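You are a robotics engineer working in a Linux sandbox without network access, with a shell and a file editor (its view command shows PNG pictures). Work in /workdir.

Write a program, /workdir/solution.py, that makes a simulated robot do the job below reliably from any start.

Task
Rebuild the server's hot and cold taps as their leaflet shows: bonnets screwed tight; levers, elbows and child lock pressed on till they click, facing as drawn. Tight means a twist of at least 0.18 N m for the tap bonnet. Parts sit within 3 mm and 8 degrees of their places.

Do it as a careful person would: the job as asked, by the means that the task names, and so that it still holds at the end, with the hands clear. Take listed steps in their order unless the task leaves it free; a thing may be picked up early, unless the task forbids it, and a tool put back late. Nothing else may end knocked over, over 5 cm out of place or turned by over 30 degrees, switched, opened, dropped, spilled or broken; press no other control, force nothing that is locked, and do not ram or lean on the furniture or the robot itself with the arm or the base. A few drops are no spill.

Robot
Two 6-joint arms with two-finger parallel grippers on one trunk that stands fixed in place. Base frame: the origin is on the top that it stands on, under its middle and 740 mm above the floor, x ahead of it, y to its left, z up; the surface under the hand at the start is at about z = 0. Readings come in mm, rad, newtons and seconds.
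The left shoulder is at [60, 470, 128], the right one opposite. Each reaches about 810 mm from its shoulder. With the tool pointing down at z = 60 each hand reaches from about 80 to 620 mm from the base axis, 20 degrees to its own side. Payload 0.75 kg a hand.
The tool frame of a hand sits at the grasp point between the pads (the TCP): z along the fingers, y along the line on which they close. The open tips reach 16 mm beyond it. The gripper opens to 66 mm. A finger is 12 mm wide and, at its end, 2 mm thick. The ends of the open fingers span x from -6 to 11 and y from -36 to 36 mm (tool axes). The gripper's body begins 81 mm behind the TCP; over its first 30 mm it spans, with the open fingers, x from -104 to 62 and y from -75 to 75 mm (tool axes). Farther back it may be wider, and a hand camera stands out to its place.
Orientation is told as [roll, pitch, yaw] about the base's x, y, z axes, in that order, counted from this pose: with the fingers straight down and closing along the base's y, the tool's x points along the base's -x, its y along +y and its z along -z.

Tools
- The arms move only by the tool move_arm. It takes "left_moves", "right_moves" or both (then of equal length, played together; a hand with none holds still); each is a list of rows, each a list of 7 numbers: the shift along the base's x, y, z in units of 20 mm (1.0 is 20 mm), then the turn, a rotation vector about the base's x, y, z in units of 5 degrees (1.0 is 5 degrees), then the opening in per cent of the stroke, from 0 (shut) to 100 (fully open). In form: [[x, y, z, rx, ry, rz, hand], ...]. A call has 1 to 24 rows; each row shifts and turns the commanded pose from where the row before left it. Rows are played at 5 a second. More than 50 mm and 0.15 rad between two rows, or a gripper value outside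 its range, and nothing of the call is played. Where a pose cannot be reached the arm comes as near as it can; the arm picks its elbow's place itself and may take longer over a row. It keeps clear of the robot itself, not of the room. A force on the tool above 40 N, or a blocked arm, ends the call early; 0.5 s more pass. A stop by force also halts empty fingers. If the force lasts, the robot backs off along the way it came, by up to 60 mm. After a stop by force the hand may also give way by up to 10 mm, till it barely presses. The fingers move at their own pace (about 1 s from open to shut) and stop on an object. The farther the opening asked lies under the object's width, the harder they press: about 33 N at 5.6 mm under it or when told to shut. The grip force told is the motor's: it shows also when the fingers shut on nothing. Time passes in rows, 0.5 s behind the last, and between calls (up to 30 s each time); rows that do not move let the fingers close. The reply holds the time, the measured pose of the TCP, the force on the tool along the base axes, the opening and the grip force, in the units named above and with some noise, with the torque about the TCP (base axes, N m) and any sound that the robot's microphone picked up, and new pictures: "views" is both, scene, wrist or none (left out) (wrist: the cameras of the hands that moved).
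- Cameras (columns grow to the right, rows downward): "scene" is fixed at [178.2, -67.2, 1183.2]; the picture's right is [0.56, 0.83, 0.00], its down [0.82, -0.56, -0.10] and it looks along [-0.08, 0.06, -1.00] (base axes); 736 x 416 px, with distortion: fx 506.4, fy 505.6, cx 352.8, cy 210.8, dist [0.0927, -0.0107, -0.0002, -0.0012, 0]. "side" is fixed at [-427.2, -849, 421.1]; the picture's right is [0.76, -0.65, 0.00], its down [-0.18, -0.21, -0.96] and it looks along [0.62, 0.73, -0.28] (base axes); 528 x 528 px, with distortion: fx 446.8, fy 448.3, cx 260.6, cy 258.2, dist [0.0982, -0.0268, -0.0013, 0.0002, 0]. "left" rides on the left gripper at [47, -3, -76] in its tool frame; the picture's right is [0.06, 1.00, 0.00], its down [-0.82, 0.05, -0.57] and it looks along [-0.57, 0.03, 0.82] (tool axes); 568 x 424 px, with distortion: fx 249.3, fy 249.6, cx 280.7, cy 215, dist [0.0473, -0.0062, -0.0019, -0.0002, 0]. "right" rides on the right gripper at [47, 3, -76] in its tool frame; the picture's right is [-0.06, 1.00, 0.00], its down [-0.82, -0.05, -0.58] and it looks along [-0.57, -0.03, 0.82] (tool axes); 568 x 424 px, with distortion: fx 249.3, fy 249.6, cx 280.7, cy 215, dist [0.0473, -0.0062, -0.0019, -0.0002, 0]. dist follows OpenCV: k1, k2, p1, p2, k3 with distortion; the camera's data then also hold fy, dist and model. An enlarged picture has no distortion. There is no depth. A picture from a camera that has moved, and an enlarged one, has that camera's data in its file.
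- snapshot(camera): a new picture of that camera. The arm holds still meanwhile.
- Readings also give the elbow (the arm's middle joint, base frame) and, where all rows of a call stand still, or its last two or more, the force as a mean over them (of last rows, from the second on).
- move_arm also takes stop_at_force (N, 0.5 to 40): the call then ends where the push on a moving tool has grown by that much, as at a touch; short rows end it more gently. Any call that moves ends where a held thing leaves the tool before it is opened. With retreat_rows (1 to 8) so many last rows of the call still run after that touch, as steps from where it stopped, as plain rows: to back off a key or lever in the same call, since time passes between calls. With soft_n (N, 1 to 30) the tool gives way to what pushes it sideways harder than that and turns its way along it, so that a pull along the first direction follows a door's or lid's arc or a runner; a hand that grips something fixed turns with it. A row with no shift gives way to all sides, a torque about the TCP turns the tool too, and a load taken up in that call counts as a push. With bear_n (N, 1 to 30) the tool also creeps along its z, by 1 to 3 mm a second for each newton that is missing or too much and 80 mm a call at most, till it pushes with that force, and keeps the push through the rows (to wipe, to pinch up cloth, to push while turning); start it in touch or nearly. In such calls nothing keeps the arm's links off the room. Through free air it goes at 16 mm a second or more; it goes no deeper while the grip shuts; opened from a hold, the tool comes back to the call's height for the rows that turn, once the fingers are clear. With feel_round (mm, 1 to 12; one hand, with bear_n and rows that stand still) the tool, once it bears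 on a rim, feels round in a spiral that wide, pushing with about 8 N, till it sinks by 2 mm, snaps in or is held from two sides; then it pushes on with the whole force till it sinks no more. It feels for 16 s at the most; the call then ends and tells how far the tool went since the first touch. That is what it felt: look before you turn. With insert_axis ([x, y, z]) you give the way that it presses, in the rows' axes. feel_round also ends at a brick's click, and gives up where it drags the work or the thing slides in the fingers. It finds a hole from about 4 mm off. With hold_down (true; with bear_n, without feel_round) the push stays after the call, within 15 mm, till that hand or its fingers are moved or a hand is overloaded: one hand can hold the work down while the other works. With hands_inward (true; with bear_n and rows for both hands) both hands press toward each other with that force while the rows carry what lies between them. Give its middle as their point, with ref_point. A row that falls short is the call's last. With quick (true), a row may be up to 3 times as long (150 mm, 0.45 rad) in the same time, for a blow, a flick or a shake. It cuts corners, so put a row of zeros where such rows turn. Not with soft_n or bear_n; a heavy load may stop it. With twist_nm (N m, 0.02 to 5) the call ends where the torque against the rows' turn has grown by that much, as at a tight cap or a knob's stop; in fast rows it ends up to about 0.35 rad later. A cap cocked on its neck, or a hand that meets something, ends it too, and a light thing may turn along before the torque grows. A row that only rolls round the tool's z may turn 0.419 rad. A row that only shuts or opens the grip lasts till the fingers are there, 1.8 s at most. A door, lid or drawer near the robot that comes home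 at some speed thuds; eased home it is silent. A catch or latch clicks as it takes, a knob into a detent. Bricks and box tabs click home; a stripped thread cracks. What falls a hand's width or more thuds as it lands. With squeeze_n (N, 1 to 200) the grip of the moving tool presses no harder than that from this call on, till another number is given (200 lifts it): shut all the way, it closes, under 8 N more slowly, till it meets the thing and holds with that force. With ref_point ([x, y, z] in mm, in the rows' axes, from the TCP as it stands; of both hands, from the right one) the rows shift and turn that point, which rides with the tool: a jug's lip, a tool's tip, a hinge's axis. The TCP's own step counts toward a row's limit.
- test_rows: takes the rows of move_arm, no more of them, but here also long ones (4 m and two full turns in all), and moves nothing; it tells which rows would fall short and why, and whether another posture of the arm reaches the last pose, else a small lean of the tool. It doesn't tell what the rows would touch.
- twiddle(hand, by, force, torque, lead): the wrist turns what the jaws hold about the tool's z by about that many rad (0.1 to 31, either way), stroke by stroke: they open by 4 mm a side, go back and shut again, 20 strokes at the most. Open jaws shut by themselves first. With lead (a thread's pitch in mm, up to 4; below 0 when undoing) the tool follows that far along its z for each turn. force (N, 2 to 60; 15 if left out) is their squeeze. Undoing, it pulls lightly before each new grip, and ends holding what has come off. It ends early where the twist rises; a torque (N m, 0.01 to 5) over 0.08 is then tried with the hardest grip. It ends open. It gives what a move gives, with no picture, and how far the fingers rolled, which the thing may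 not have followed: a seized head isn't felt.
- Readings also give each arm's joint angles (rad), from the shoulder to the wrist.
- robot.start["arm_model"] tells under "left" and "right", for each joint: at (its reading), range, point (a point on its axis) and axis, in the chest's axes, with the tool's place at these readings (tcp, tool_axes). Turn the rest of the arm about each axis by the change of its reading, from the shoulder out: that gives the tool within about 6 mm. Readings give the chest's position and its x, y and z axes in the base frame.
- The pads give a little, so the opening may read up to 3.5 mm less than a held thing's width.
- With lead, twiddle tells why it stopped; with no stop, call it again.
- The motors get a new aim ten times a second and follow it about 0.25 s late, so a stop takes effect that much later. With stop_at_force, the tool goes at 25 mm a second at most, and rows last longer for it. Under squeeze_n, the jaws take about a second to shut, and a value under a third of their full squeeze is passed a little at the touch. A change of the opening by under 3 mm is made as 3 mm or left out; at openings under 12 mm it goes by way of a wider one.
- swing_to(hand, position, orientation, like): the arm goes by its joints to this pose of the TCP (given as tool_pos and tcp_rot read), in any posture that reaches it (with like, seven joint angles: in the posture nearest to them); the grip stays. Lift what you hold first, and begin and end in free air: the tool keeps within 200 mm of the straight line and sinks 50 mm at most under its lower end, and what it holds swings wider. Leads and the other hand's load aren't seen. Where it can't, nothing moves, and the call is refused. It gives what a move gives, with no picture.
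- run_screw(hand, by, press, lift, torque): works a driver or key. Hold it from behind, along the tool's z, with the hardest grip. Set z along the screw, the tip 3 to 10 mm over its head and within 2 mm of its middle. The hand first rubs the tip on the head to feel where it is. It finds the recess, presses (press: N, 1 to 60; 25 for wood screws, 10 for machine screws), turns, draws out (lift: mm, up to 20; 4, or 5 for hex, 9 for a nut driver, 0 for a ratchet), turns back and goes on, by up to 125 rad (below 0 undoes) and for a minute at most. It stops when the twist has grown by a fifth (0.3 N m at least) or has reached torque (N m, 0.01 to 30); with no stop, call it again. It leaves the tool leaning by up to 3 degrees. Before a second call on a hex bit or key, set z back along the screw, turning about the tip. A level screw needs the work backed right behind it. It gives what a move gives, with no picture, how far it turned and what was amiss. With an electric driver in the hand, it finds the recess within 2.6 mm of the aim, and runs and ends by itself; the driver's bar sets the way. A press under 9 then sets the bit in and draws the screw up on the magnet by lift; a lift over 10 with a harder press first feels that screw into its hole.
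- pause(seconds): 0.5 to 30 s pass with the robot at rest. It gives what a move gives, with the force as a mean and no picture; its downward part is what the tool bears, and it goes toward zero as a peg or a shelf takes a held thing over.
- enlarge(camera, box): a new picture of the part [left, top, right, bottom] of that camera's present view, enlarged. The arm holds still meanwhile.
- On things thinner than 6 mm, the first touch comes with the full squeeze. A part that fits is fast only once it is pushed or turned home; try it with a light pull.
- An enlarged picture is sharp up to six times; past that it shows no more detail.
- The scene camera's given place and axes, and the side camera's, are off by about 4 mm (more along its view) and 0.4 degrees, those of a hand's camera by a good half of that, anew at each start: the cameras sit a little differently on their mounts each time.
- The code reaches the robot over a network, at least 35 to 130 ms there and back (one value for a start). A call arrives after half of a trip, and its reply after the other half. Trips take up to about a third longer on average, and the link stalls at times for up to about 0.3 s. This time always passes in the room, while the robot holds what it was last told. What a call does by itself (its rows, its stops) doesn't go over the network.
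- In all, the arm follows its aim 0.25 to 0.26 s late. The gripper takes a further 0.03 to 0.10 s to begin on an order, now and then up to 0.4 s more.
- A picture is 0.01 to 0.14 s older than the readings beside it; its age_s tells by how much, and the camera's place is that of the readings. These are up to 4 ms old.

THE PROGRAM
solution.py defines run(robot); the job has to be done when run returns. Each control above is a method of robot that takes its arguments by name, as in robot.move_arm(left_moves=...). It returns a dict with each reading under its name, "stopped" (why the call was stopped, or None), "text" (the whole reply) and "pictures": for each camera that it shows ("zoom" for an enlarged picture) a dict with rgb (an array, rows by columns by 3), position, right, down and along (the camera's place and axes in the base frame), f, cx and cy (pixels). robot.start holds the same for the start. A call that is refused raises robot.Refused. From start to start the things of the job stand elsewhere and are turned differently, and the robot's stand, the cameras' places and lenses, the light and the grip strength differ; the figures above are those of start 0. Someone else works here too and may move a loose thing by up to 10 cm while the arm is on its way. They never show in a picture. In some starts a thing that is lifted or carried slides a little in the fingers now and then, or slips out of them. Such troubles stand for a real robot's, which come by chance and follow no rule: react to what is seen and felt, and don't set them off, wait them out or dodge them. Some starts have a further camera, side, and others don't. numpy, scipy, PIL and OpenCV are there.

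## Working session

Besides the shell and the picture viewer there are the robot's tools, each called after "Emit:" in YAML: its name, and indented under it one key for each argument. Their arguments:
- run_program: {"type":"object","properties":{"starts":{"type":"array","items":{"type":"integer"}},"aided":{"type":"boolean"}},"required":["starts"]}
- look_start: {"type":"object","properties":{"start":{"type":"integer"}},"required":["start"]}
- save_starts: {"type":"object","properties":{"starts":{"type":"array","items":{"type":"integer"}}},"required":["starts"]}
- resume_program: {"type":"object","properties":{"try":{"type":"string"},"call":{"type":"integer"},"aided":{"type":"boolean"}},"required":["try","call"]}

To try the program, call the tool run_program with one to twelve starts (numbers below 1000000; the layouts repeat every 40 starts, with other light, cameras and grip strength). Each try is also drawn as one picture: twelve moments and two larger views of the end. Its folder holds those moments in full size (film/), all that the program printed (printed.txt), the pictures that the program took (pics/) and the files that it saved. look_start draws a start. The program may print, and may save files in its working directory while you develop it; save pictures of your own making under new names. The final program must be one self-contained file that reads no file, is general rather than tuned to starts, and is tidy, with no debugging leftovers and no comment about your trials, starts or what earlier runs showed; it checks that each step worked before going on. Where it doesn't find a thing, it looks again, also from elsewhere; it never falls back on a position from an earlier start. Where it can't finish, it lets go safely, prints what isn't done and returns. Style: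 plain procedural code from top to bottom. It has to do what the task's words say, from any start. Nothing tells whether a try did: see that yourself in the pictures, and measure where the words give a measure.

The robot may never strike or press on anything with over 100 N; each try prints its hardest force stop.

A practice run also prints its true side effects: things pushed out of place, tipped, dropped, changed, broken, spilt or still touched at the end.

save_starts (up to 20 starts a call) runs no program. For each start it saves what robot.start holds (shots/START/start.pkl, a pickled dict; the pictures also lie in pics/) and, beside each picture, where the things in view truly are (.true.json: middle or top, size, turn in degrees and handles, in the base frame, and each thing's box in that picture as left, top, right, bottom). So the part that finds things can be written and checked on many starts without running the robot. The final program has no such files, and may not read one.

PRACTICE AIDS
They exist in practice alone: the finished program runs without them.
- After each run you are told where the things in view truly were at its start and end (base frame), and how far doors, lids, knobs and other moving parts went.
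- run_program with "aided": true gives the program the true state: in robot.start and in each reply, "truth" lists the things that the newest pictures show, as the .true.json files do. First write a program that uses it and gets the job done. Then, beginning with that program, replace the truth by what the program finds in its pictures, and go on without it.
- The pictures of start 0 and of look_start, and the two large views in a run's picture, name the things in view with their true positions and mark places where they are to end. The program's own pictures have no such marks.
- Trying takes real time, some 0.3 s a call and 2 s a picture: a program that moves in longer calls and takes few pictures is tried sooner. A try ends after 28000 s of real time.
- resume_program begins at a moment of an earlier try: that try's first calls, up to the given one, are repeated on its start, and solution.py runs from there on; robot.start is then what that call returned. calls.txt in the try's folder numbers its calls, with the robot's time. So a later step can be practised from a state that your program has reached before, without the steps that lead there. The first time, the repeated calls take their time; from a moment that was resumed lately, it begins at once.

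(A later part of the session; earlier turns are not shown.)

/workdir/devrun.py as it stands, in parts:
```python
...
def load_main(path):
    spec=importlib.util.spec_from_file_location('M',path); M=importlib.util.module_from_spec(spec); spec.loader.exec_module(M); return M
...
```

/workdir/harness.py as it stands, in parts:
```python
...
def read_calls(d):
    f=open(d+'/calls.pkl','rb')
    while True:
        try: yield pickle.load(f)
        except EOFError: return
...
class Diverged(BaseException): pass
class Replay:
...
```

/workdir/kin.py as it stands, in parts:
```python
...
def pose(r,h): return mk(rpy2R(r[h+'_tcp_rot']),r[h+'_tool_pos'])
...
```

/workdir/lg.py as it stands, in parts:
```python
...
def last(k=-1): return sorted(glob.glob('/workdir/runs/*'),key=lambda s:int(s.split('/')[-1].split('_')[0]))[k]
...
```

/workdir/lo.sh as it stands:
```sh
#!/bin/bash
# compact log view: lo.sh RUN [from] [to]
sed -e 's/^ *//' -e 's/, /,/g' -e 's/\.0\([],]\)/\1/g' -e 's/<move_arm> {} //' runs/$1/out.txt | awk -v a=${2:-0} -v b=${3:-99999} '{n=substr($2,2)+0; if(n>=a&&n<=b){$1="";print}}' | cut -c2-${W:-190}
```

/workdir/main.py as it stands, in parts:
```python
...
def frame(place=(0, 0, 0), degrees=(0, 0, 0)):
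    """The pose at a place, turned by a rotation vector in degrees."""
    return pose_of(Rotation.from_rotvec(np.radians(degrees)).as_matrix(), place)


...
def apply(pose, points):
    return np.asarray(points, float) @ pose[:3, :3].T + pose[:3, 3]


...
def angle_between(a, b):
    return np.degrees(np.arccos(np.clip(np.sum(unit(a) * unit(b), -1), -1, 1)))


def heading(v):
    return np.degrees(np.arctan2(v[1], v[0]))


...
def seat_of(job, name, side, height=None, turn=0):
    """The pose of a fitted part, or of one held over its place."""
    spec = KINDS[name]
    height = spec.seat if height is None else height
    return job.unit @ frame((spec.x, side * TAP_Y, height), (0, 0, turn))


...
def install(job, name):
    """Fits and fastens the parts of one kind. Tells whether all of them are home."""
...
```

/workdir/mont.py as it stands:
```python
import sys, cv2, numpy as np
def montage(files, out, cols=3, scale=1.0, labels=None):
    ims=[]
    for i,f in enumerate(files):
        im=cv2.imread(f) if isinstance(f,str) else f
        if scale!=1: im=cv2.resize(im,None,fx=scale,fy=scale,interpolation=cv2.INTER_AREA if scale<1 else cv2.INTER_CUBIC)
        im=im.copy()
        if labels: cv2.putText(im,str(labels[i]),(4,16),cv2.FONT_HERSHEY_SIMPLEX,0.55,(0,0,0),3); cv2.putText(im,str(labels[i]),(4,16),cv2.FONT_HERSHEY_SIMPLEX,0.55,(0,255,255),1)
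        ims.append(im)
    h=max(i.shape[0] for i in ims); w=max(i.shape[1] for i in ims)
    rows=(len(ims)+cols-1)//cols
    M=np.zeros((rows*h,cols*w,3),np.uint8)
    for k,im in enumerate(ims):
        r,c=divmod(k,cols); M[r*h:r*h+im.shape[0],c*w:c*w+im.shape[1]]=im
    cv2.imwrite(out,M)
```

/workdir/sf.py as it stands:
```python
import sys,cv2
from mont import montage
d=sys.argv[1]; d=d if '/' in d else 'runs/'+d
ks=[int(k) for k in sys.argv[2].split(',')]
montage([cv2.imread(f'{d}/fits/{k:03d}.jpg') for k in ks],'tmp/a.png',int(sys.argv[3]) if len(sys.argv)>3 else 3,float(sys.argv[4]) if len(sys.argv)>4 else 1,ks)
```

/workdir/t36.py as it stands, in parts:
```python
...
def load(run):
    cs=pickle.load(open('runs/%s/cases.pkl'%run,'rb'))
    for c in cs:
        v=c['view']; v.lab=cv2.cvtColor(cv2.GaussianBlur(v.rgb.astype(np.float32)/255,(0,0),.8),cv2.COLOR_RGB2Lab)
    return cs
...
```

Emit:
run_program:
  starts: [10,12,34,35]
  aided: true

```text
start 10: the program ran to its end; ended at 503 s after 300 calls; force stops 0; side effects: none; picture: runs/038_start10/film.png
truly, at the start (base frame, mm): valve cup middle [449.0, -41.0, 10.0], turned 28.0 degrees; valve stem middle [412.0, 205.0, 26.0], turned -106.0 degrees; valve spring middle [290.0, 11.0, 12.0], turned 98.0 degrees; sealing ring middle [313.0, 255.0, 21.0], turned -94.0 degrees; valve cup middle [213.0, -24.0, 10.0], turned -90.0 degrees; valve stem middle [418.0, 51.0, 26.0], turned 81.0 degrees; valve spring middle [113.0, -324.0, 8.0], turned 80.0 degrees; sealing ring middle [409.0, -275.0, 21.0], turned -111.0 degrees; tap bonnet middle [189.0, 79.0, 12.0], turned -119.0 degrees; red tap lever middle [283.0, -268.0, 13.0], turned 49.0 degrees; inlet elbow middle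 [428.0, 133.0, 8.0], turned 168.0 degrees; tap bonnet middle [217.0, -440.0, 12.0], turned 104.0 degrees; blue tap lever middle [414.0, 366.0, 10.0], turned -171.0 degrees; inlet elbow middle [51.0, -149.0, 8.0], turned -12.0 degrees; child lock button middle [329.0, -438.0, 7.0], turned 167.0 degrees; tap parts block middle [310.0, 207.0, 10.0], turned -94.0 degrees
truly, at the end (base frame, mm): valve cup middle [292.0, -108.0, 60.0], turned 30.0 degrees; valve stem middle [292.0, -107.0, 82.0], turned -151.0 degrees; valve spring middle [299.0, 60.0, 10.0], turned 97.0 degrees; sealing ring middle [313.0, 255.0, 21.0], turned -94.0 degrees; valve cup middle [292.0, -12.0, 60.0], turned -82.0 degrees; valve stem middle [292.0, -12.0, 82.0], turned 76.0 degrees; valve spring middle [292.0, -108.0, 81.0], turned 75.0 degrees; sealing ring middle [409.0, -275.0, 21.0], turned -111.0 degrees; tap bonnet middle [189.0, 79.0, 12.0], turned -119.0 degrees; red tap lever middle [283.0, -268.0, 13.0], turned 49.0 degrees; inlet elbow middle [428.0, 133.0, 8.0], turned 168.0 degrees; tap bonnet middle [217.0, -440.0, 12.0], turned 104.0 degrees; blue tap lever middle [414.0, 366.0, 10.0], turned -171.0 degrees; inlet elbow middle [51.0, -149.0, 8.0], turned -12.0 degrees; child lock button middle [329.0, -438.0, 7.0], turned 167.0 degrees; hanging peg middle [373.0, 847.0, 46.0], turned -90.0 degrees
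The spring was not found, or it would not go into its place.
Not done: spring, ring, bonnet, elbow, red lever, blue lever, lock

start 12: the program ran to its end; ended at 471 s after 280 calls; force stops 0; side effects: none; picture: runs/038_start12/film.png
truly, at the start (base frame, mm): valve cup middle [370.0, 149.0, 10.0], turned -44.0 degrees; valve stem middle [475.0, 237.0, 26.0], turned -108.0 degrees; valve spring middle [270.0, 9.0, 12.0], turned 53.0 degrees; sealing ring middle [251.0, 315.0, 21.0], turned -69.0 degrees; valve cup middle [346.0, -154.0, 10.0], turned -13.0 degrees; valve stem middle [2.0, -215.0, 26.0], turned 23.0 degrees; valve spring middle [201.0, -371.0, 8.0], turned -116.0 degrees; sealing ring middle [261.0, -275.0, 21.0], turned -76.0 degrees; tap bonnet middle [69.0, 79.0, 12.0], turned 121.0 degrees; red tap lever middle [146.0, -69.0, 13.0], turned 152.0 degrees; inlet elbow middle [134.0, 63.0, 8.0], turned 100.0 degrees; tap bonnet middle [71.0, -70.0, 12.0], turned 107.0 degrees; blue tap lever middle [94.0, 319.0, 10.0], turned -156.0 degrees; inlet elbow middle [156.0, -228.0, 8.0], turned 51.0 degrees; child lock button middle [255.0, -362.0, 7.0], turned 48.0 degrees; tap leaflet middle [497.0, -117.0, 133.0], turned -96.0 degrees
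truly, at the end (base frame, mm): valve cup middle [242.0, 38.0, 60.0], turned -59.0 degrees; valve stem middle [242.0, 38.0, 82.0], turned -138.0 degrees; valve spring middle [242.0, 38.0, 81.0], turned 155.0 degrees; sealing ring middle [242.0, 38.0, 69.0], turned -90.0 degrees; valve cup middle [241.0, -58.0, 60.0], turned 0.0 degrees; valve stem middle [241.0, -58.0, 82.0], turned -17.0 degrees; valve spring middle [240.0, -58.0, 81.0], turned -89.0 degrees; sealing ring middle [240.0, -58.0, 79.0], turned -66.0 degrees; tap bonnet middle [69.0, 79.0, 12.0], turned 121.0 degrees; red tap lever middle [146.0, -69.0, 13.0], turned 152.0 degrees; inlet elbow middle [134.0, 63.0, 8.0], turned 100.0 degrees; tap bonnet middle [71.0, -70.0, 12.0], turned 107.0 degrees; blue tap lever middle [94.0, 319.0, 10.0], turned -156.0 degrees; inlet elbow middle [156.0, -228.0, 8.0], turned 51.0 degrees; child lock button middle [255.0, -362.0, 7.0], turned 48.0 degrees; tap parts block middle [268.0, 270.0, 10.0], turned -69.0 degrees
Not done: bonnet, elbow, red lever, blue lever, lock

start 34: the program ran to its end; ended at 496 s after 300 calls; force stops 0; side effects: none; picture: runs/038_start34/film.png
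truly, at the start (base frame, mm): valve cup middle [170.0, 39.0, 10.0], turned 102.0 degrees; valve stem middle [125.0, -44.0, 26.0], turned 81.0 degrees; valve spring middle [323.0, -58.0, 12.0], turned -79.0 degrees; sealing ring middle [384.0, 187.0, 21.0], turned -64.0 degrees; valve cup middle [241.0, -88.0, 10.0], turned 119.0 degrees; valve stem middle [196.0, -477.0, 26.0], turned 148.0 degrees; valve spring middle [415.0, -45.0, 8.0], turned -34.0 degrees; sealing ring middle [329.0, -330.0, 21.0], turned -99.0 degrees; tap bonnet middle [209.0, 187.0, 12.0], turned -104.0 degrees; red tap lever middle [441.0, -165.0, 13.0], turned 56.0 degrees; inlet elbow middle [161.0, -90.0, 8.0], turned 147.0 degrees; tap bonnet middle [470.0, -47.0, 12.0], turned 78.0 degrees; blue tap lever middle [379.0, 271.0, 10.0], turned -99.0 degrees; inlet elbow middle [337.0, -458.0, 8.0], turned 103.0 degrees; child lock button middle [175.0, -266.0, 7.0], turned 155.0 degrees; tap parts block middle [405.0, 143.0, 10.0], turned -64.0 degrees
truly, at the end (base frame, mm): valve cup middle [292.0, -108.0, 60.0], turned 79.0 degrees; valve stem middle [291.0, -12.0, 82.0], turned 68.0 degrees; valve spring middle [294.0, -110.0, 81.0], turned -85.0 degrees; sealing ring middle [292.0, -11.0, 69.0], turned -88.0 degrees; valve cup middle [291.0, -12.0, 60.0], turned 88.0 degrees; valve stem middle [293.0, -109.0, 82.0], turned -170.0 degrees; valve spring middle [291.0, -13.0, 81.0], turned -8.0 degrees; sealing ring middle [295.0, -107.0, 80.0], turned -73.0 degrees; tap bonnet middle [209.0, 187.0, 12.0], turned -104.0 degrees; red tap lever middle [441.0, -165.0, 13.0], turned 56.0 degrees; inlet elbow middle [161.0, -90.0, 8.0], turned 147.0 degrees; tap bonnet middle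 [470.0, -47.0, 12.0], turned 78.0 degrees; blue tap lever middle [379.0, 271.0, 10.0], turned -99.0 degrees; inlet elbow middle [337.0, -458.0, 8.0], turned 103.0 degrees; child lock button middle [175.0, -266.0, 7.0], turned 155.0 degrees; tap parts block middle [336.0, -282.0, 10.0], turned -99.0 degrees
Not done: bonnet, elbow, red lever, blue lever, lock

start 35: the program ran to its end; ended at 435 s after 276 calls; force stops 0; side effects: none; picture: runs/038_start35/film.png
truly, at the start (base frame, mm): valve cup middle [444.0, 57.0, 10.0], turned -58.0 degrees; valve stem middle [464.0, 2.0, 26.0], turned -176.0 degrees; valve spring middle [315.0, 9.0, 12.0], turned 77.0 degrees; sealing ring middle [376.0, 206.0, 21.0], turned -101.0 degrees; valve cup middle [349.0, -427.0, 10.0], turned -164.0 degrees; valve stem middle [152.0, -250.0, 26.0], turned 168.0 degrees; valve spring middle [314.0, -238.0, 8.0], turned -174.0 degrees; sealing ring middle [257.0, -374.0, 21.0], turned -78.0 degrees; tap bonnet middle [225.0, 202.0, 12.0], turned 155.0 degrees; red tap lever middle [428.0, -218.0, 13.0], turned -109.0 degrees; inlet elbow middle [192.0, 28.0, 8.0], turned -27.0 degrees; tap bonnet middle [17.0, -315.0, 12.0], turned -122.0 degrees; blue tap lever middle [180.0, 328.0, 10.0], turned 14.0 degrees; inlet elbow middle [179.0, -90.0, 8.0], turned 150.0 degrees; child lock button middle [85.0, -315.0, 7.0], turned 156.0 degrees; tap parts block middle [366.0, 159.0, 10.0], turned -101.0 degrees
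truly, at the end (base frame, mm): valve cup middle [292.0, -12.0, 60.0], turned -90.0 degrees; valve stem middle [292.0, -12.0, 82.0], turned 163.0 degrees; valve spring middle [291.0, -13.0, 81.0], turned 96.0 degrees; sealing ring middle [293.0, -14.0, 79.0], turned -134.0 degrees; valve cup middle [292.0, -108.0, 60.0], turned -118.0 degrees; valve stem middle [291.0, -108.0, 82.0], turned 167.0 degrees; valve spring middle [292.0, -108.0, 81.0], turned -170.0 degrees; sealing ring middle [291.0, -108.0, 69.0], turned -46.0 degrees; tap bonnet middle [225.0, 202.0, 12.0], turned 155.0 degrees; red tap lever middle [428.0, -218.0, 13.0], turned -109.0 degrees; inlet elbow middle [192.0, 28.0, 8.0], turned -27.0 degrees; tap bonnet middle [17.0, -315.0, 12.0], turned -122.0 degrees; blue tap lever middle [180.0, 328.0, 10.0], turned 14.0 degrees; inlet elbow middle [179.0, -90.0, 8.0], turned 150.0 degrees; child lock button middle [85.0, -315.0, 7.0], turned 156.0 degrees; tap parts block middle [247.0, -327.0, 10.0], turned -78.0 degrees
Not done: bonnet, elbow, red lever, blue lever, lock
```

```bash
cd /workdir; python an.py 038
```

```text
038_start10 503.1 #300 END cpu 81
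  stem #125 HOOKED [296,64,11] TRUE [299,60] z[0,21] yaw97 tilt28
  spring #202 INSPECT spring 1 True q0.63 col1.00 [-3.4,-7.7,34.4] tilt11 turn0 pic41 TRUE [292,-108] z[73,89] yaw75 tilt0
  spring #215 NOT HELD q0.50 w0.0 d [-0,0,0] [0,0,0] pic44 TRUE [292,-108] z[73,89] yaw75 tilt0
  spring #215 PUT BACK spring
  spring #217 MOVE FAILED
  spring #225 INSPECT spring 1 True q0.55 col1.00 [-3.3,6.2,27.9] tilt8 turn0 pic47 TRUE [292,-108] z[73,89] yaw75 tilt0
  spring #235 NOT HELD q0.19 w0.0 d [0,0,0] [0,0,0] pic50 TRUE [292,-108] z[73,89] yaw75 tilt0
  spring #235 PUT BACK spring
  spring #237 MOVE FAILED
  spring #288 stopped in row 4 (right hand): the held thing left the tool [cmd=meas]
  spring #289 stopped in row 1 (right hand): the held thing left the tool [cmd=meas]
  spring #299 INSTALL FAILED spring
038_start12 470.9 #280 END cpu 78
  cup #94 INSPECT cup 1 True q0.47 col0.84 [0,0,1.1] tilt0 turn0 pic14 TRUE [242,38] z[50,70] yaw-58 tilt0
  stem #123 HOOKED [221,-12,12] TRUE [219,-9] z[4,20] yaw49 tilt0
  ring #237 held q0.49 w4.3 d [0.3,-0,-0.7] [0,1,0] pic55
  ring #239 held q0.48 w4.3 d [-0,0,-0] [0,0,0] pic56
  ring #252 INSPECT ring -1 True q0.54 col1.00 [-0.1,1.5,-1.8] tilt0 turn0 pic58 TRUE [240,-58] z[64,94] yaw-66 tilt29
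038_start34 495.9 #300 END cpu 86
  stem #123 HOOKED [273,-60,11] TRUE [268,-59] z[4,20] yaw-79 tilt0
  ring #247 INSPECT ring -1 True q0.78 col1.00 [0.3,0.5,10.3] tilt26 turn-3 pic59 TRUE [293,-107] z[69,91] yaw-67 tilt27
  ring #257 INSPECT ring -1 True q0.70 col1.00 [0.4,0.3,10.1] tilt27 turn0 pic60 TRUE [294,-108] z[68,90] yaw-73 tilt28
  ring #265 INSPECT ring -1 False q0.49 col0.35 [-0.2,-1,-0.8] tilt0 turn0 pic61 TRUE [295,-107] z[66,93] yaw-73 tilt35
  ring #293 stopped in row 7 (left hand): the held thing left the tool [cmd=meas]
  ring #293 lowered False from [-0.1,-0.3,0.1] to [-0.5,0.4,-0.6] dF [6,-12,2] w0.0 lean 3
038_start35 434.9 #276 END cpu 88
  stem #90 look False q0.24 col0.96 d [0,0,0] pic16
  stem #91 MOVE FAILED
  stem #124 HOOKED [278,46,11] TRUE [278,44] z[4,20] yaw75 tilt0
  ring #245 INSPECT ring 1 True q0.51 col0.46 [-0.2,0.9,-2.3] tilt0 turn0 pic60 TRUE [293,-14] z[65,94] yaw-134 tilt29
```

```bash
cd /workdir && ./lo.sh 038_start12 195 280 | grep -v "look\|closer" | cut -c1-150; ./lo.sh 038_start34 200 270 | grep "==\|lowered\|INSP\|grip"| cut -c1-150;  ./lo.sh 038_start35 195 280 | grep "==\|lowered\|INSP\|grip"| cut -c1-150; python sf.py 038_start12 55,56,57,58 4 0.8
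```

```text
#198 == spring[221,-12,11] q0.98n side 1 left cost 1.9 1.5 sort [0,15,0] q [-1.4,0.6,1.4,0.3,1.1,1.7]
#206 grip w13.2 f8.8 miss [0.3,0.4]
#209 held q0.81 w13.2 d [-0.6,0.2,1.6] [0,-1,0] pic47
#211 held q0.71 w13.2 d [0.4,0,-0.1] [0,1,0] pic48
#213 held q0.73 w13.2 d [-0.4,0.1,0.5] [0,1,0] pic49
#217 lowered True us q0.85 [-0.2,0.1,-1.3] from [0.1,0.3,1.2] to [0.3,-0.2,-2.1] dF [2,-5,3] w13.2 lean 13
#221 INSPECT spring 1 True q0.75 col0.98 [-0.4,0.7,0.5] tilt0 turn0 us q0.79 [-0.3,0.1,-0.6] pic50 TRUE [241,39] z[73,89] yaw156 tilt0
#221 STEP ring cpu 70
#224 == ring[262,-278,20] q0.93n side -1 right cost 2.2 0.8 sort [0,0,0] q [0.9,-0,2.3,-0.2,0.8,-0]
#232 grip w4.6 f11.5 miss [1.8,0.3]
#235 held q0.56 w4.3 d [-0.9,0.4,-0.7] [1,2,-1] pic54
#237 held q0.49 w4.3 d [0.3,-0,-0.7] [0,1,0] pic55
#239 held q0.48 w4.3 d [-0,0,-0] [0,0,0] pic56
#241 held q0.49 w4.3 d [0,0,-0.1] [0,0,0] pic57
#248 lowered True us q0.80 [-1.2,0.9,-0.7] from [0,-0,-1.3] to [-0.4,0.9,0.1] dF [3,11,12] w4.3 lean 6
#252 INSPECT ring -1 True q0.54 col1.00 [-0.1,1.5,-1.8] tilt0 turn0 us q0.73 [-0.9,0.6,0.7] pic58 TRUE [240,-58] z[64,94] yaw-66 tilt29
#255 == ring[254,313,21] q0.91n side 1 left cost 2.0 0.6 sort [0,0,0] q [-0.5,-0.1,2.4,-0.2,0.8,0.1]
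#263 grip w4.3 f10.0 miss [0.7,0.2]
#266 held q0.79 w4.6 d [-1.2,0.2,-0.3] [2,-1,-1] pic62
#268 held q0.70 w4.6 d [-0,-0,0.2] [0,-1,0] pic63
#270 held q0.70 w4.6 d [0,0.1,-0.1] [0,1,0] pic64
#272 held q0.77 w4.6 d [-0,-0,0.2] [0,0,0] pic65
#275 lowered True us q0.80 [-0,0.1,-0.9] from [0.1,0,-0.6] to [0.2,-1.2,0.9] dF [-5,9,1] w4.6 lean 3
#279 INSPECT ring 1 True q0.78 col0.97 [0.1,-0,-1.6] tilt0 turn0 us q0.80 [-0.4,0.1,-0.1] pic66 TRUE [242,38] z[66,71] yaw-90 tilt0
#279 STEP bonnet cpu 0
#280 END cpu 78
#213 lowered True us q0.83 [-0.2,-0.1,0.1] from [0.9,0.6,1] to [0.3,-0.6,1.1] dF [8,8,5] w13.3 lean 5
#217 INSPECT spring -1 True q0.74 col0.93 [0.4,-1.3,-0.1] tilt0 turn0 us q0.84 [0,0.2,0.3] pic50 TRUE [292,-110] z[73,89] yaw-82 tilt0
#223 == ring[330,-333,21] q0.96n side -1 right cost 2.1 0.6 sort [0,0,0] q [0.6,0,2.2,-0.2,0.9,0.2]
#232 grip w4.7 f10.4 miss [0.9,0.5]
#243 lowered True us q0.82 [-0.1,0.5,0.1] from [0.3,0.3,-0.2] to [1.6,1.3,0.1] dF [4,8,6] w4.7 lean 3
#247 INSPECT ring -1 True q0.78 col1.00 [0.3,0.5,10.3] tilt26 turn-3 us q0.75 [-0,0.1,0.7] pic59 TRUE [293,-107] z[69,91] yaw-67 tilt27
#254 lowered True us q0.76 [0.1,-0.1,0.1] from [0.4,0.1,-0.4] to [-1.2,-0.2,1.4] dF [0,0,12] w30.0 lean 0
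#257 INSPECT ring -1 True q0.70 col1.00 [0.4,0.3,10.1] tilt27 turn0 us q0.76 [0.1,0.3,0.5] pic60 TRUE [294,-108] z[68,90] yaw-73 tilt28
#262 lowered True us q0.77 [0.1,0.4,0.3] from [0.2,-0.2,-0] to [-0.1,-0,0] dF [0,2,0] w30.0 lean 0
#265 INSPECT ring -1 False q0.49 col0.35 [-0.2,-1,-0.8] tilt0 turn0 us q0.75 [0,0.3,0.6] pic61 TRUE [295,-107] z[66,93] yaw-73 tilt35
#265 == ring[390,185,19] q0.90n side 1 left cost 2.4 1.0 sort [0,0,0] q [-0.6,0.4,1.7,-0.1,1,-0]
#201 grip w12.5 f8.4 miss [0.5,0.2]
#213 lowered True us q0.77 [-0.1,0.2,0] from [-0,0.1,0.4] to [-0.5,1.8,-4.5] dF [1,0,7] w12.5 lean 1
#217 INSPECT spring 1 True q0.75 col1.00 [-0.7,-0.3,0.5] tilt0 turn0 us q0.74 [0.3,-0,0.7] pic52 TRUE [292,-13] z[73,89] yaw100 tilt0
#219 == ring[380,209,21] q0.98n side 1 left cost 2.1 0.6 sort [0,0,0] q [-0.6,0.3,1.8,-0.1,1,0]
#227 grip w4.6 f17.2 miss [0.6,0.3]
#241 lowered True us q0.79 [0.5,-0.1,0.1] from [-0.1,0.1,-0.4] to [0.7,-1.3,0.3] dF [-16,29,-2] w4.6 lean 2
#245 INSPECT ring 1 True q0.51 col0.46 [-0.2,0.9,-2.3] tilt0 turn0 us q0.76 [-0.1,0.1,1] pic60 TRUE [293,-14] z[65,94] yaw-134 tilt29
#248 == ring[263,-373,21] q0.98n side -1 right cost 2.0 0.6 sort [0,0,0] q [0.6,-0.2,2.5,-0.2,0.8,0.2]
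#255 grip w4.6 f14.7 miss [1.9,0.4]
#271 lowered True us q0.84 [-0.4,0.1,0.1] from [-0.4,0,-0.7] to [0.8,0.2,-0] dF [5,9,12] w4.6 lean 4
#275 INSPECT ring -1 True q0.71 col1.00 [-0.4,0.1,-1.2] tilt0 turn0 us q0.85 [0,0,0.7] pic68 TRUE [291,-108] z[66,71] yaw-46 tilt0
```

View /workdir/tmp/a.png

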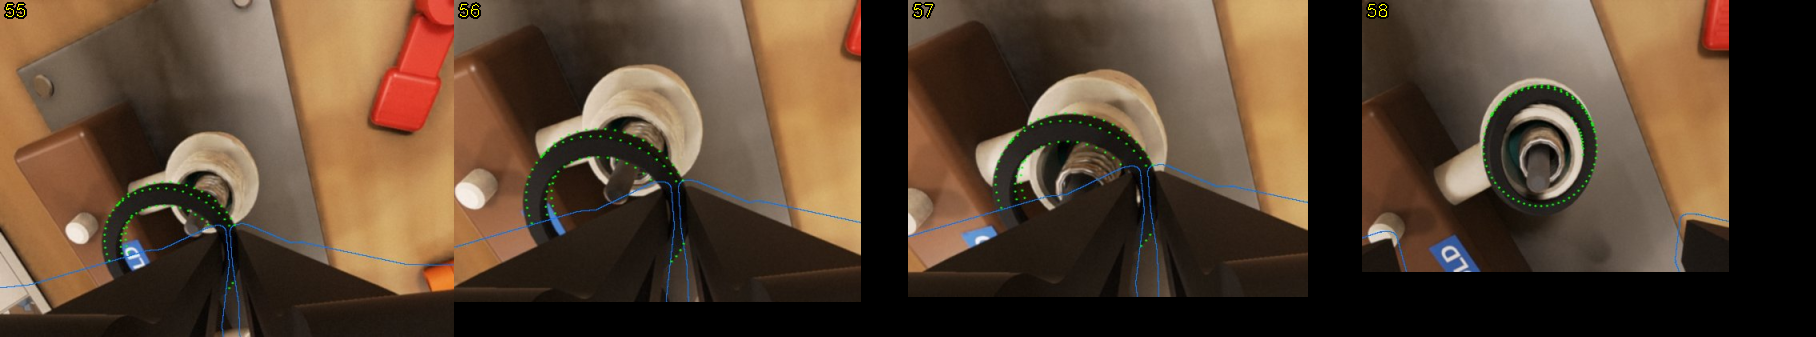

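```bash
cd /workdir && for r in 035_start1 035_start2 035_start3 035_start6 038_start34 038_start35; do echo $r $(sed -n '/STEP ring/,/STEP bonnet/p' runs/$r/out.txt | grep -o "held q[0-9.]*" | cut -c7- | tr '\n' ' '); done; python - <<'E'
import harness as H
for run,rng in (('037_start6',(212,232)),('038_start12',(230,253)),('038_start34',(230,248)),('038_start35',(225,246))):
    o=[]
    for n,(name,kw,r) in enumerate(H.read_calls('runs/'+run)):
        n+=206*(run[:3]=='037')
        if rng[0]<=n<=rng[1] and not isinstance(r,str) and r.get('truth') and name in('enlarge','snapshot'):
            t=sorted([t for t in r['truth'] if 'ring' in t['name'] and 'seal' in t['name'] and t['centre'][2]>25],key=lambda t:-t['centre'][2])[:1]
            if t: o.append('%d:%s t%d'%(n,[int(x) for x in t[0]['centre']],t[0]['tilt']))
    print(run,' '.join(o).replace(', ',','))
E
```

```text
035_start1 0.80 0.59 0.59 0.65 0.82 0.67 0.64 0.69
035_start2 0.84 0.64 0.65 0.68 0.80 0.65 0.60 0.67
035_start3 0.83 0.70 0.61 0.68 0.83 0.75 0.77 0.72
035_start6 0.85 0.74 0.74 0.74
038_start34 0.85 0.66 0.69 0.69 0.78 0.65 0.67 0.66
038_start35 0.83 0.75 0.69 0.67 0.87 0.69 0.69 0.71
037_start6 218:[300,284,63] t9 220:[241,39,130] t8 222:[243,38,117] t7 224:[242,39,90] t7 231:[242,38,69] t0
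038_start12 235:[260,-276,63] t8 237:[242,-61,127] t7 239:[241,-58,116] t6 241:[241,-58,90] t6 252:[240,-58,79] t29
038_start34 235:[330,-329,61] t3 237:[293,-108,126] t1 239:[292,-108,116] t1 241:[292,-108,89] t1 247:[293,-107,80] t27
038_start35 230:[377,206,61] t5 232:[292,-11,124] t1 234:[292,-11,117] t1 236:[292,-13,90] t2 245:[293,-14,79] t29
```

```bash
cd /workdir; ls runs | tr '\n' ' ' | cut -c1-1500
```

```text
003_start0 004_start0 005_start0 006_start0 006_start4 006_start7 007_start0 007_start4 008_start0 009_start0 009_start26 010_start0 011_start0 012_start0 013_start0 013_start120 013_start40 013_start80 014_start0 014_start40 014_start80 015_start0 015_start40 016_start0 017_start0 017_start120 017_start40 017_start80 018_start0 018_start40 018_start7 019_start0 020_start0 021_start0 021_start120 021_start40 021_start80 022_start0 022_start40 023_start0 024_start0 025_start0 026_start0 027_start0 028_start0 029_start0 030_start0 031_start0 032_start202 032_start210 032_start212 032_start214 032_start217 032_start222 032_start226 032_start228 032_start229 032_start231 032_start232 032_start234 033_start0 033_start7 034_start0 035_start1 035_start2 035_start3 035_start6 036_start3 037_start6 038_start10 038_start12 038_start34 038_start35 
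```

```bash
cd /workdir && cat > t42.py <<'E'
"""replay: ring inspections with a forced perched search"""
import sys,io,pickle,harness as H, devrun as D, numpy as np
def go(run,upto):
    d='runs/'+run; M=D.load_main(d+'/main_used.py'); rb=H.Replay(d,io.StringIO()); last={}
    job,n=pickle.load(open(d+'/ck_ring.pkl','rb')); job.robot=rb
    for _ in range(n): next(rb._it)
    H.STATE['n']=n; loc=M.locate; sd=M.stir_down; ins=M.inspect
    def sd2(job,arm,start,goal,*a):
        r=sd(job,arm,start,goal,*a); last['pinch']=M.apply(arm.pose,M.PINCH); last['err']=last['pinch']-M.apply(goal,M.PINCH); return r
    M.stir_down=sd2
    def loc2(view,shape,poses,reach,grain,spread,screens=(),keep=2):
        if reach==0: last.update(view=view,screens=screens)
        return loc(view,shape,poses,reach,grain,spread,screens,keep)
    M.locate=loc2
    def ins2(job,arm,part,side,h):
        r=ins(job,arm,part,side,h); shape=M.SHAPES['ring']; seat=M.seat_of(job,'ring',side)
        poses=[seat@M.frame((0,0,z),(0,0,a))@M.frame((-off,0,0),(0,-t,0))@M.frame((0,0,-2.5)) for a in range(0,360,15) for t,off,z in ((15,.8,11),(28,2,13.5),(36,3,14))]
        f=loc(last['view'],shape,poses,0.5,0.6,(1.5,1.5,2,4,4,4),last['screens'],5); nrm=f.pose[:3,2]
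        near=M.heading(last['pinch']-seat[:3,3])
        print(run,H.STATE['n'],'q%.2f'%part.quality,'perched q%.2f tilt %d'%(f.quality,M.angle_between(nrm,[0,0,1])),'centre',(M.apply(f.pose,(0,0,2.5))-seat[:3,3]).round(1),'low side rel. near %d'%((M.heading(nrm)-near+180)%360-180),'hand err near/side',(M.frame(degrees=(0,0,-near))[:3,:3]@last['err']).round(1))
        pickle.dump((last['view'],last['screens'],seat),open('tmp/ring_%s_%d.pkl'%(run,H.STATE['n']),'wb'))
        if H.STATE['n']>=upto: raise H.Diverged()
        return r
    M.inspect=ins2
    try: M.install(job,'ring')
    except H.Diverged as e: pass
for run in ('038_start12','038_start34','038_start35'): go(run,279)
E
timeout 500 python -u t42.py
```

```text
038_start12 252 q0.54 perched q0.64 tilt 28 centre [-1.4  0.4 12. ] low side rel. near 10 hand err near/side [ 0.7 -0.7  0.1]
038_start12 279 q0.78 perched q0.57 tilt 9 centre [-0.2  0.5 12. ] low side rel. near 75 hand err near/side [-0.4 -1.2  0.9]
038_start34 247 q0.78 perched q0.78 tilt 26 centre [ 1.4  1.  12.5] low side rel. near -118 hand err near/side [-0.5 -2.   0.1]
038_start34 257 q0.70 perched q0.70 tilt 27 centre [ 1.5  0.5 12.4] low side rel. near 179 hand err near/side [ 1.2 -0.1  1.4]
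038_start34 265 q0.49 perched q0.73 tilt 34 centre [ 2.7  1.  12.6] low side rel. near -81 hand err near/side [0.  0.1 0. ]
038_start34 298 q0.70 perched q0.45 tilt 36 centre [-1.4  2.6 14.3] low side rel. near 67 hand err near/side [ 0.1  0.6 -0.6]
038_start35 245 q0.51 perched q0.74 tilt 29 centre [ 0.7 -1.9 12.2] low side rel. near -96 hand err near/side [ 0.1 -1.4  0.3]
038_start35 275 q0.71 perched q0.56 tilt 9 centre [-0.3 -0.5 12.3] low side rel. near 79 hand err near/side [-0.6 -0.6 -0. ]
```

```bash
cd /workdir && cat > t43.py <<'E'
"""replay: ring poses in the hand"""
import sys,io,pickle,harness as H, devrun as D, numpy as np
def go(run):
    d='runs/'+run; M=D.load_main(d+'/main_used.py'); rb=H.Replay(d,io.StringIO()); out=[]
    job,n=pickle.load(open(d+'/ck_ring.pkl','rb')); job.robot=rb
    for _ in range(n): next(rb._it)
    H.STATE['n']=n; lih=M.look_in_hand; co=M.close_on
    def co2(job,plan):
        co(job,plan); c=M.apply(plan.held,(0,0,2.5)); out.append('\n  %s pick %s'%(plan.arm.hand[0],c.round(1)))
    M.close_on=co2
    def lih2(job,plan,*a):
        v=lih(job,plan,*a)
        if v:
            arm=plan.arm; f=M.fit(v,M.SHAPES['ring'],arm.pose@plan.held,arm.pose@M.frame(M.PINCH),(3,1,3,8,8,3),None,(2.5,1.5,1,1,1,1),0.6); h=M.inv(arm.pose)@f.pose
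            out.append('%s t%s q%.2f'%(M.apply(h,(0,0,2.5)).round(1),np.degrees(h[:2,2]).round().astype(int),f.quality))
        return v
    M.look_in_hand=lih2
    try: M.install(job,'ring')
    except H.Diverged as e: pass
    s=' | '.join(o for i,o in enumerate(out) if 'pick' in o or i%5 in(1,4)); print(run,s.replace('  ',' '))
for run in ('035_start1','035_start2','035_start3','038_start12','038_start34','038_start35'): go(run)
E
timeout 500 python -u t43.py
```

```text
035_start1 
 r pick [ 4.7 -15.8 15. ] | [ 4. -15.7 15.1] t[0 0] q0.81 | [ 3.9 -15.7 15.3] t[1 0] q0.65 | 
 l pick [ 4.2 -15.7 15.1] | [ 3. -15.7 15.3] t[0 1] q0.82 | [ 3. -15.7 15.3] t[1 1] q0.70
035_start2 
 r pick [ 4. -15.7 14.8] | [ 3.4 -15.5 15.1] t[0 0] q0.84 | [ 3.4 -15.5 15.2] t[0 0] q0.68 | 
 l pick [ 5.5 -15.7 15.6] | [ 3. -15.7 15.7] t[0 2] q0.80 | [ 3. -15.7 15.9] t[0 1] q0.67
035_start3 
 r pick [ 4.6 -15.7 15. ] | [ 3.3 -15.7 15.1] t[0 0] q0.83 | [ 3.3 -15.7 15. ] t[0 0] q0.68 | 
 l pick [ 4.3 -15.8 15. ] | [ 3.2 -15.7 15.1] t[0 1] q0.83 | [ 3.1 -15.7 15.3] t[0 0] q0.72
038_start12 
 r pick [ 4.1 -15.7 16.9] | [ 3.6 -15.2 15.6] t[-5 -7] q0.59 | [ 3.4 -15.5 14.5] t[0 1] q0.70 | 
 l pick [ 4.2 -15.7 17. ] | [ 2.8 -15.6 16.2] t[ 1 -4] q0.81 | [ 2.8 -15.6 16.2] t[ 2 -3] q0.77
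038_start34 
 r pick [ 3.8 -15.7 16.5] | [ 3.2 -15.5 15.9] t[ 0 -4] q0.87 | [ 3.3 -15.5 15.6] t[ 0 -3] q0.69 | 
 l pick [ 3.8 -15.7 16.9] | [ 2.8 -15.6 16.2] t[ 1 -3] q0.82 | [ 2.9 -15.6 16.1] t[ 1 -4] q0.66
038_start35 
 l pick [ 3.9 -15.7 16.5] | [ 3.6 -15.4 15.5] t[-1 -2] q0.86 | [ 3.6 -15.4 15.4] t[ 0 -2] q0.66 | 
 r pick [ 4.3 -15.7 16.2] | [ 3.5 -15.3 16.2] t[ 0 -5] q0.88 | [ 3.6 -15.4 15.8] t[ 1 -4] q0.71
```

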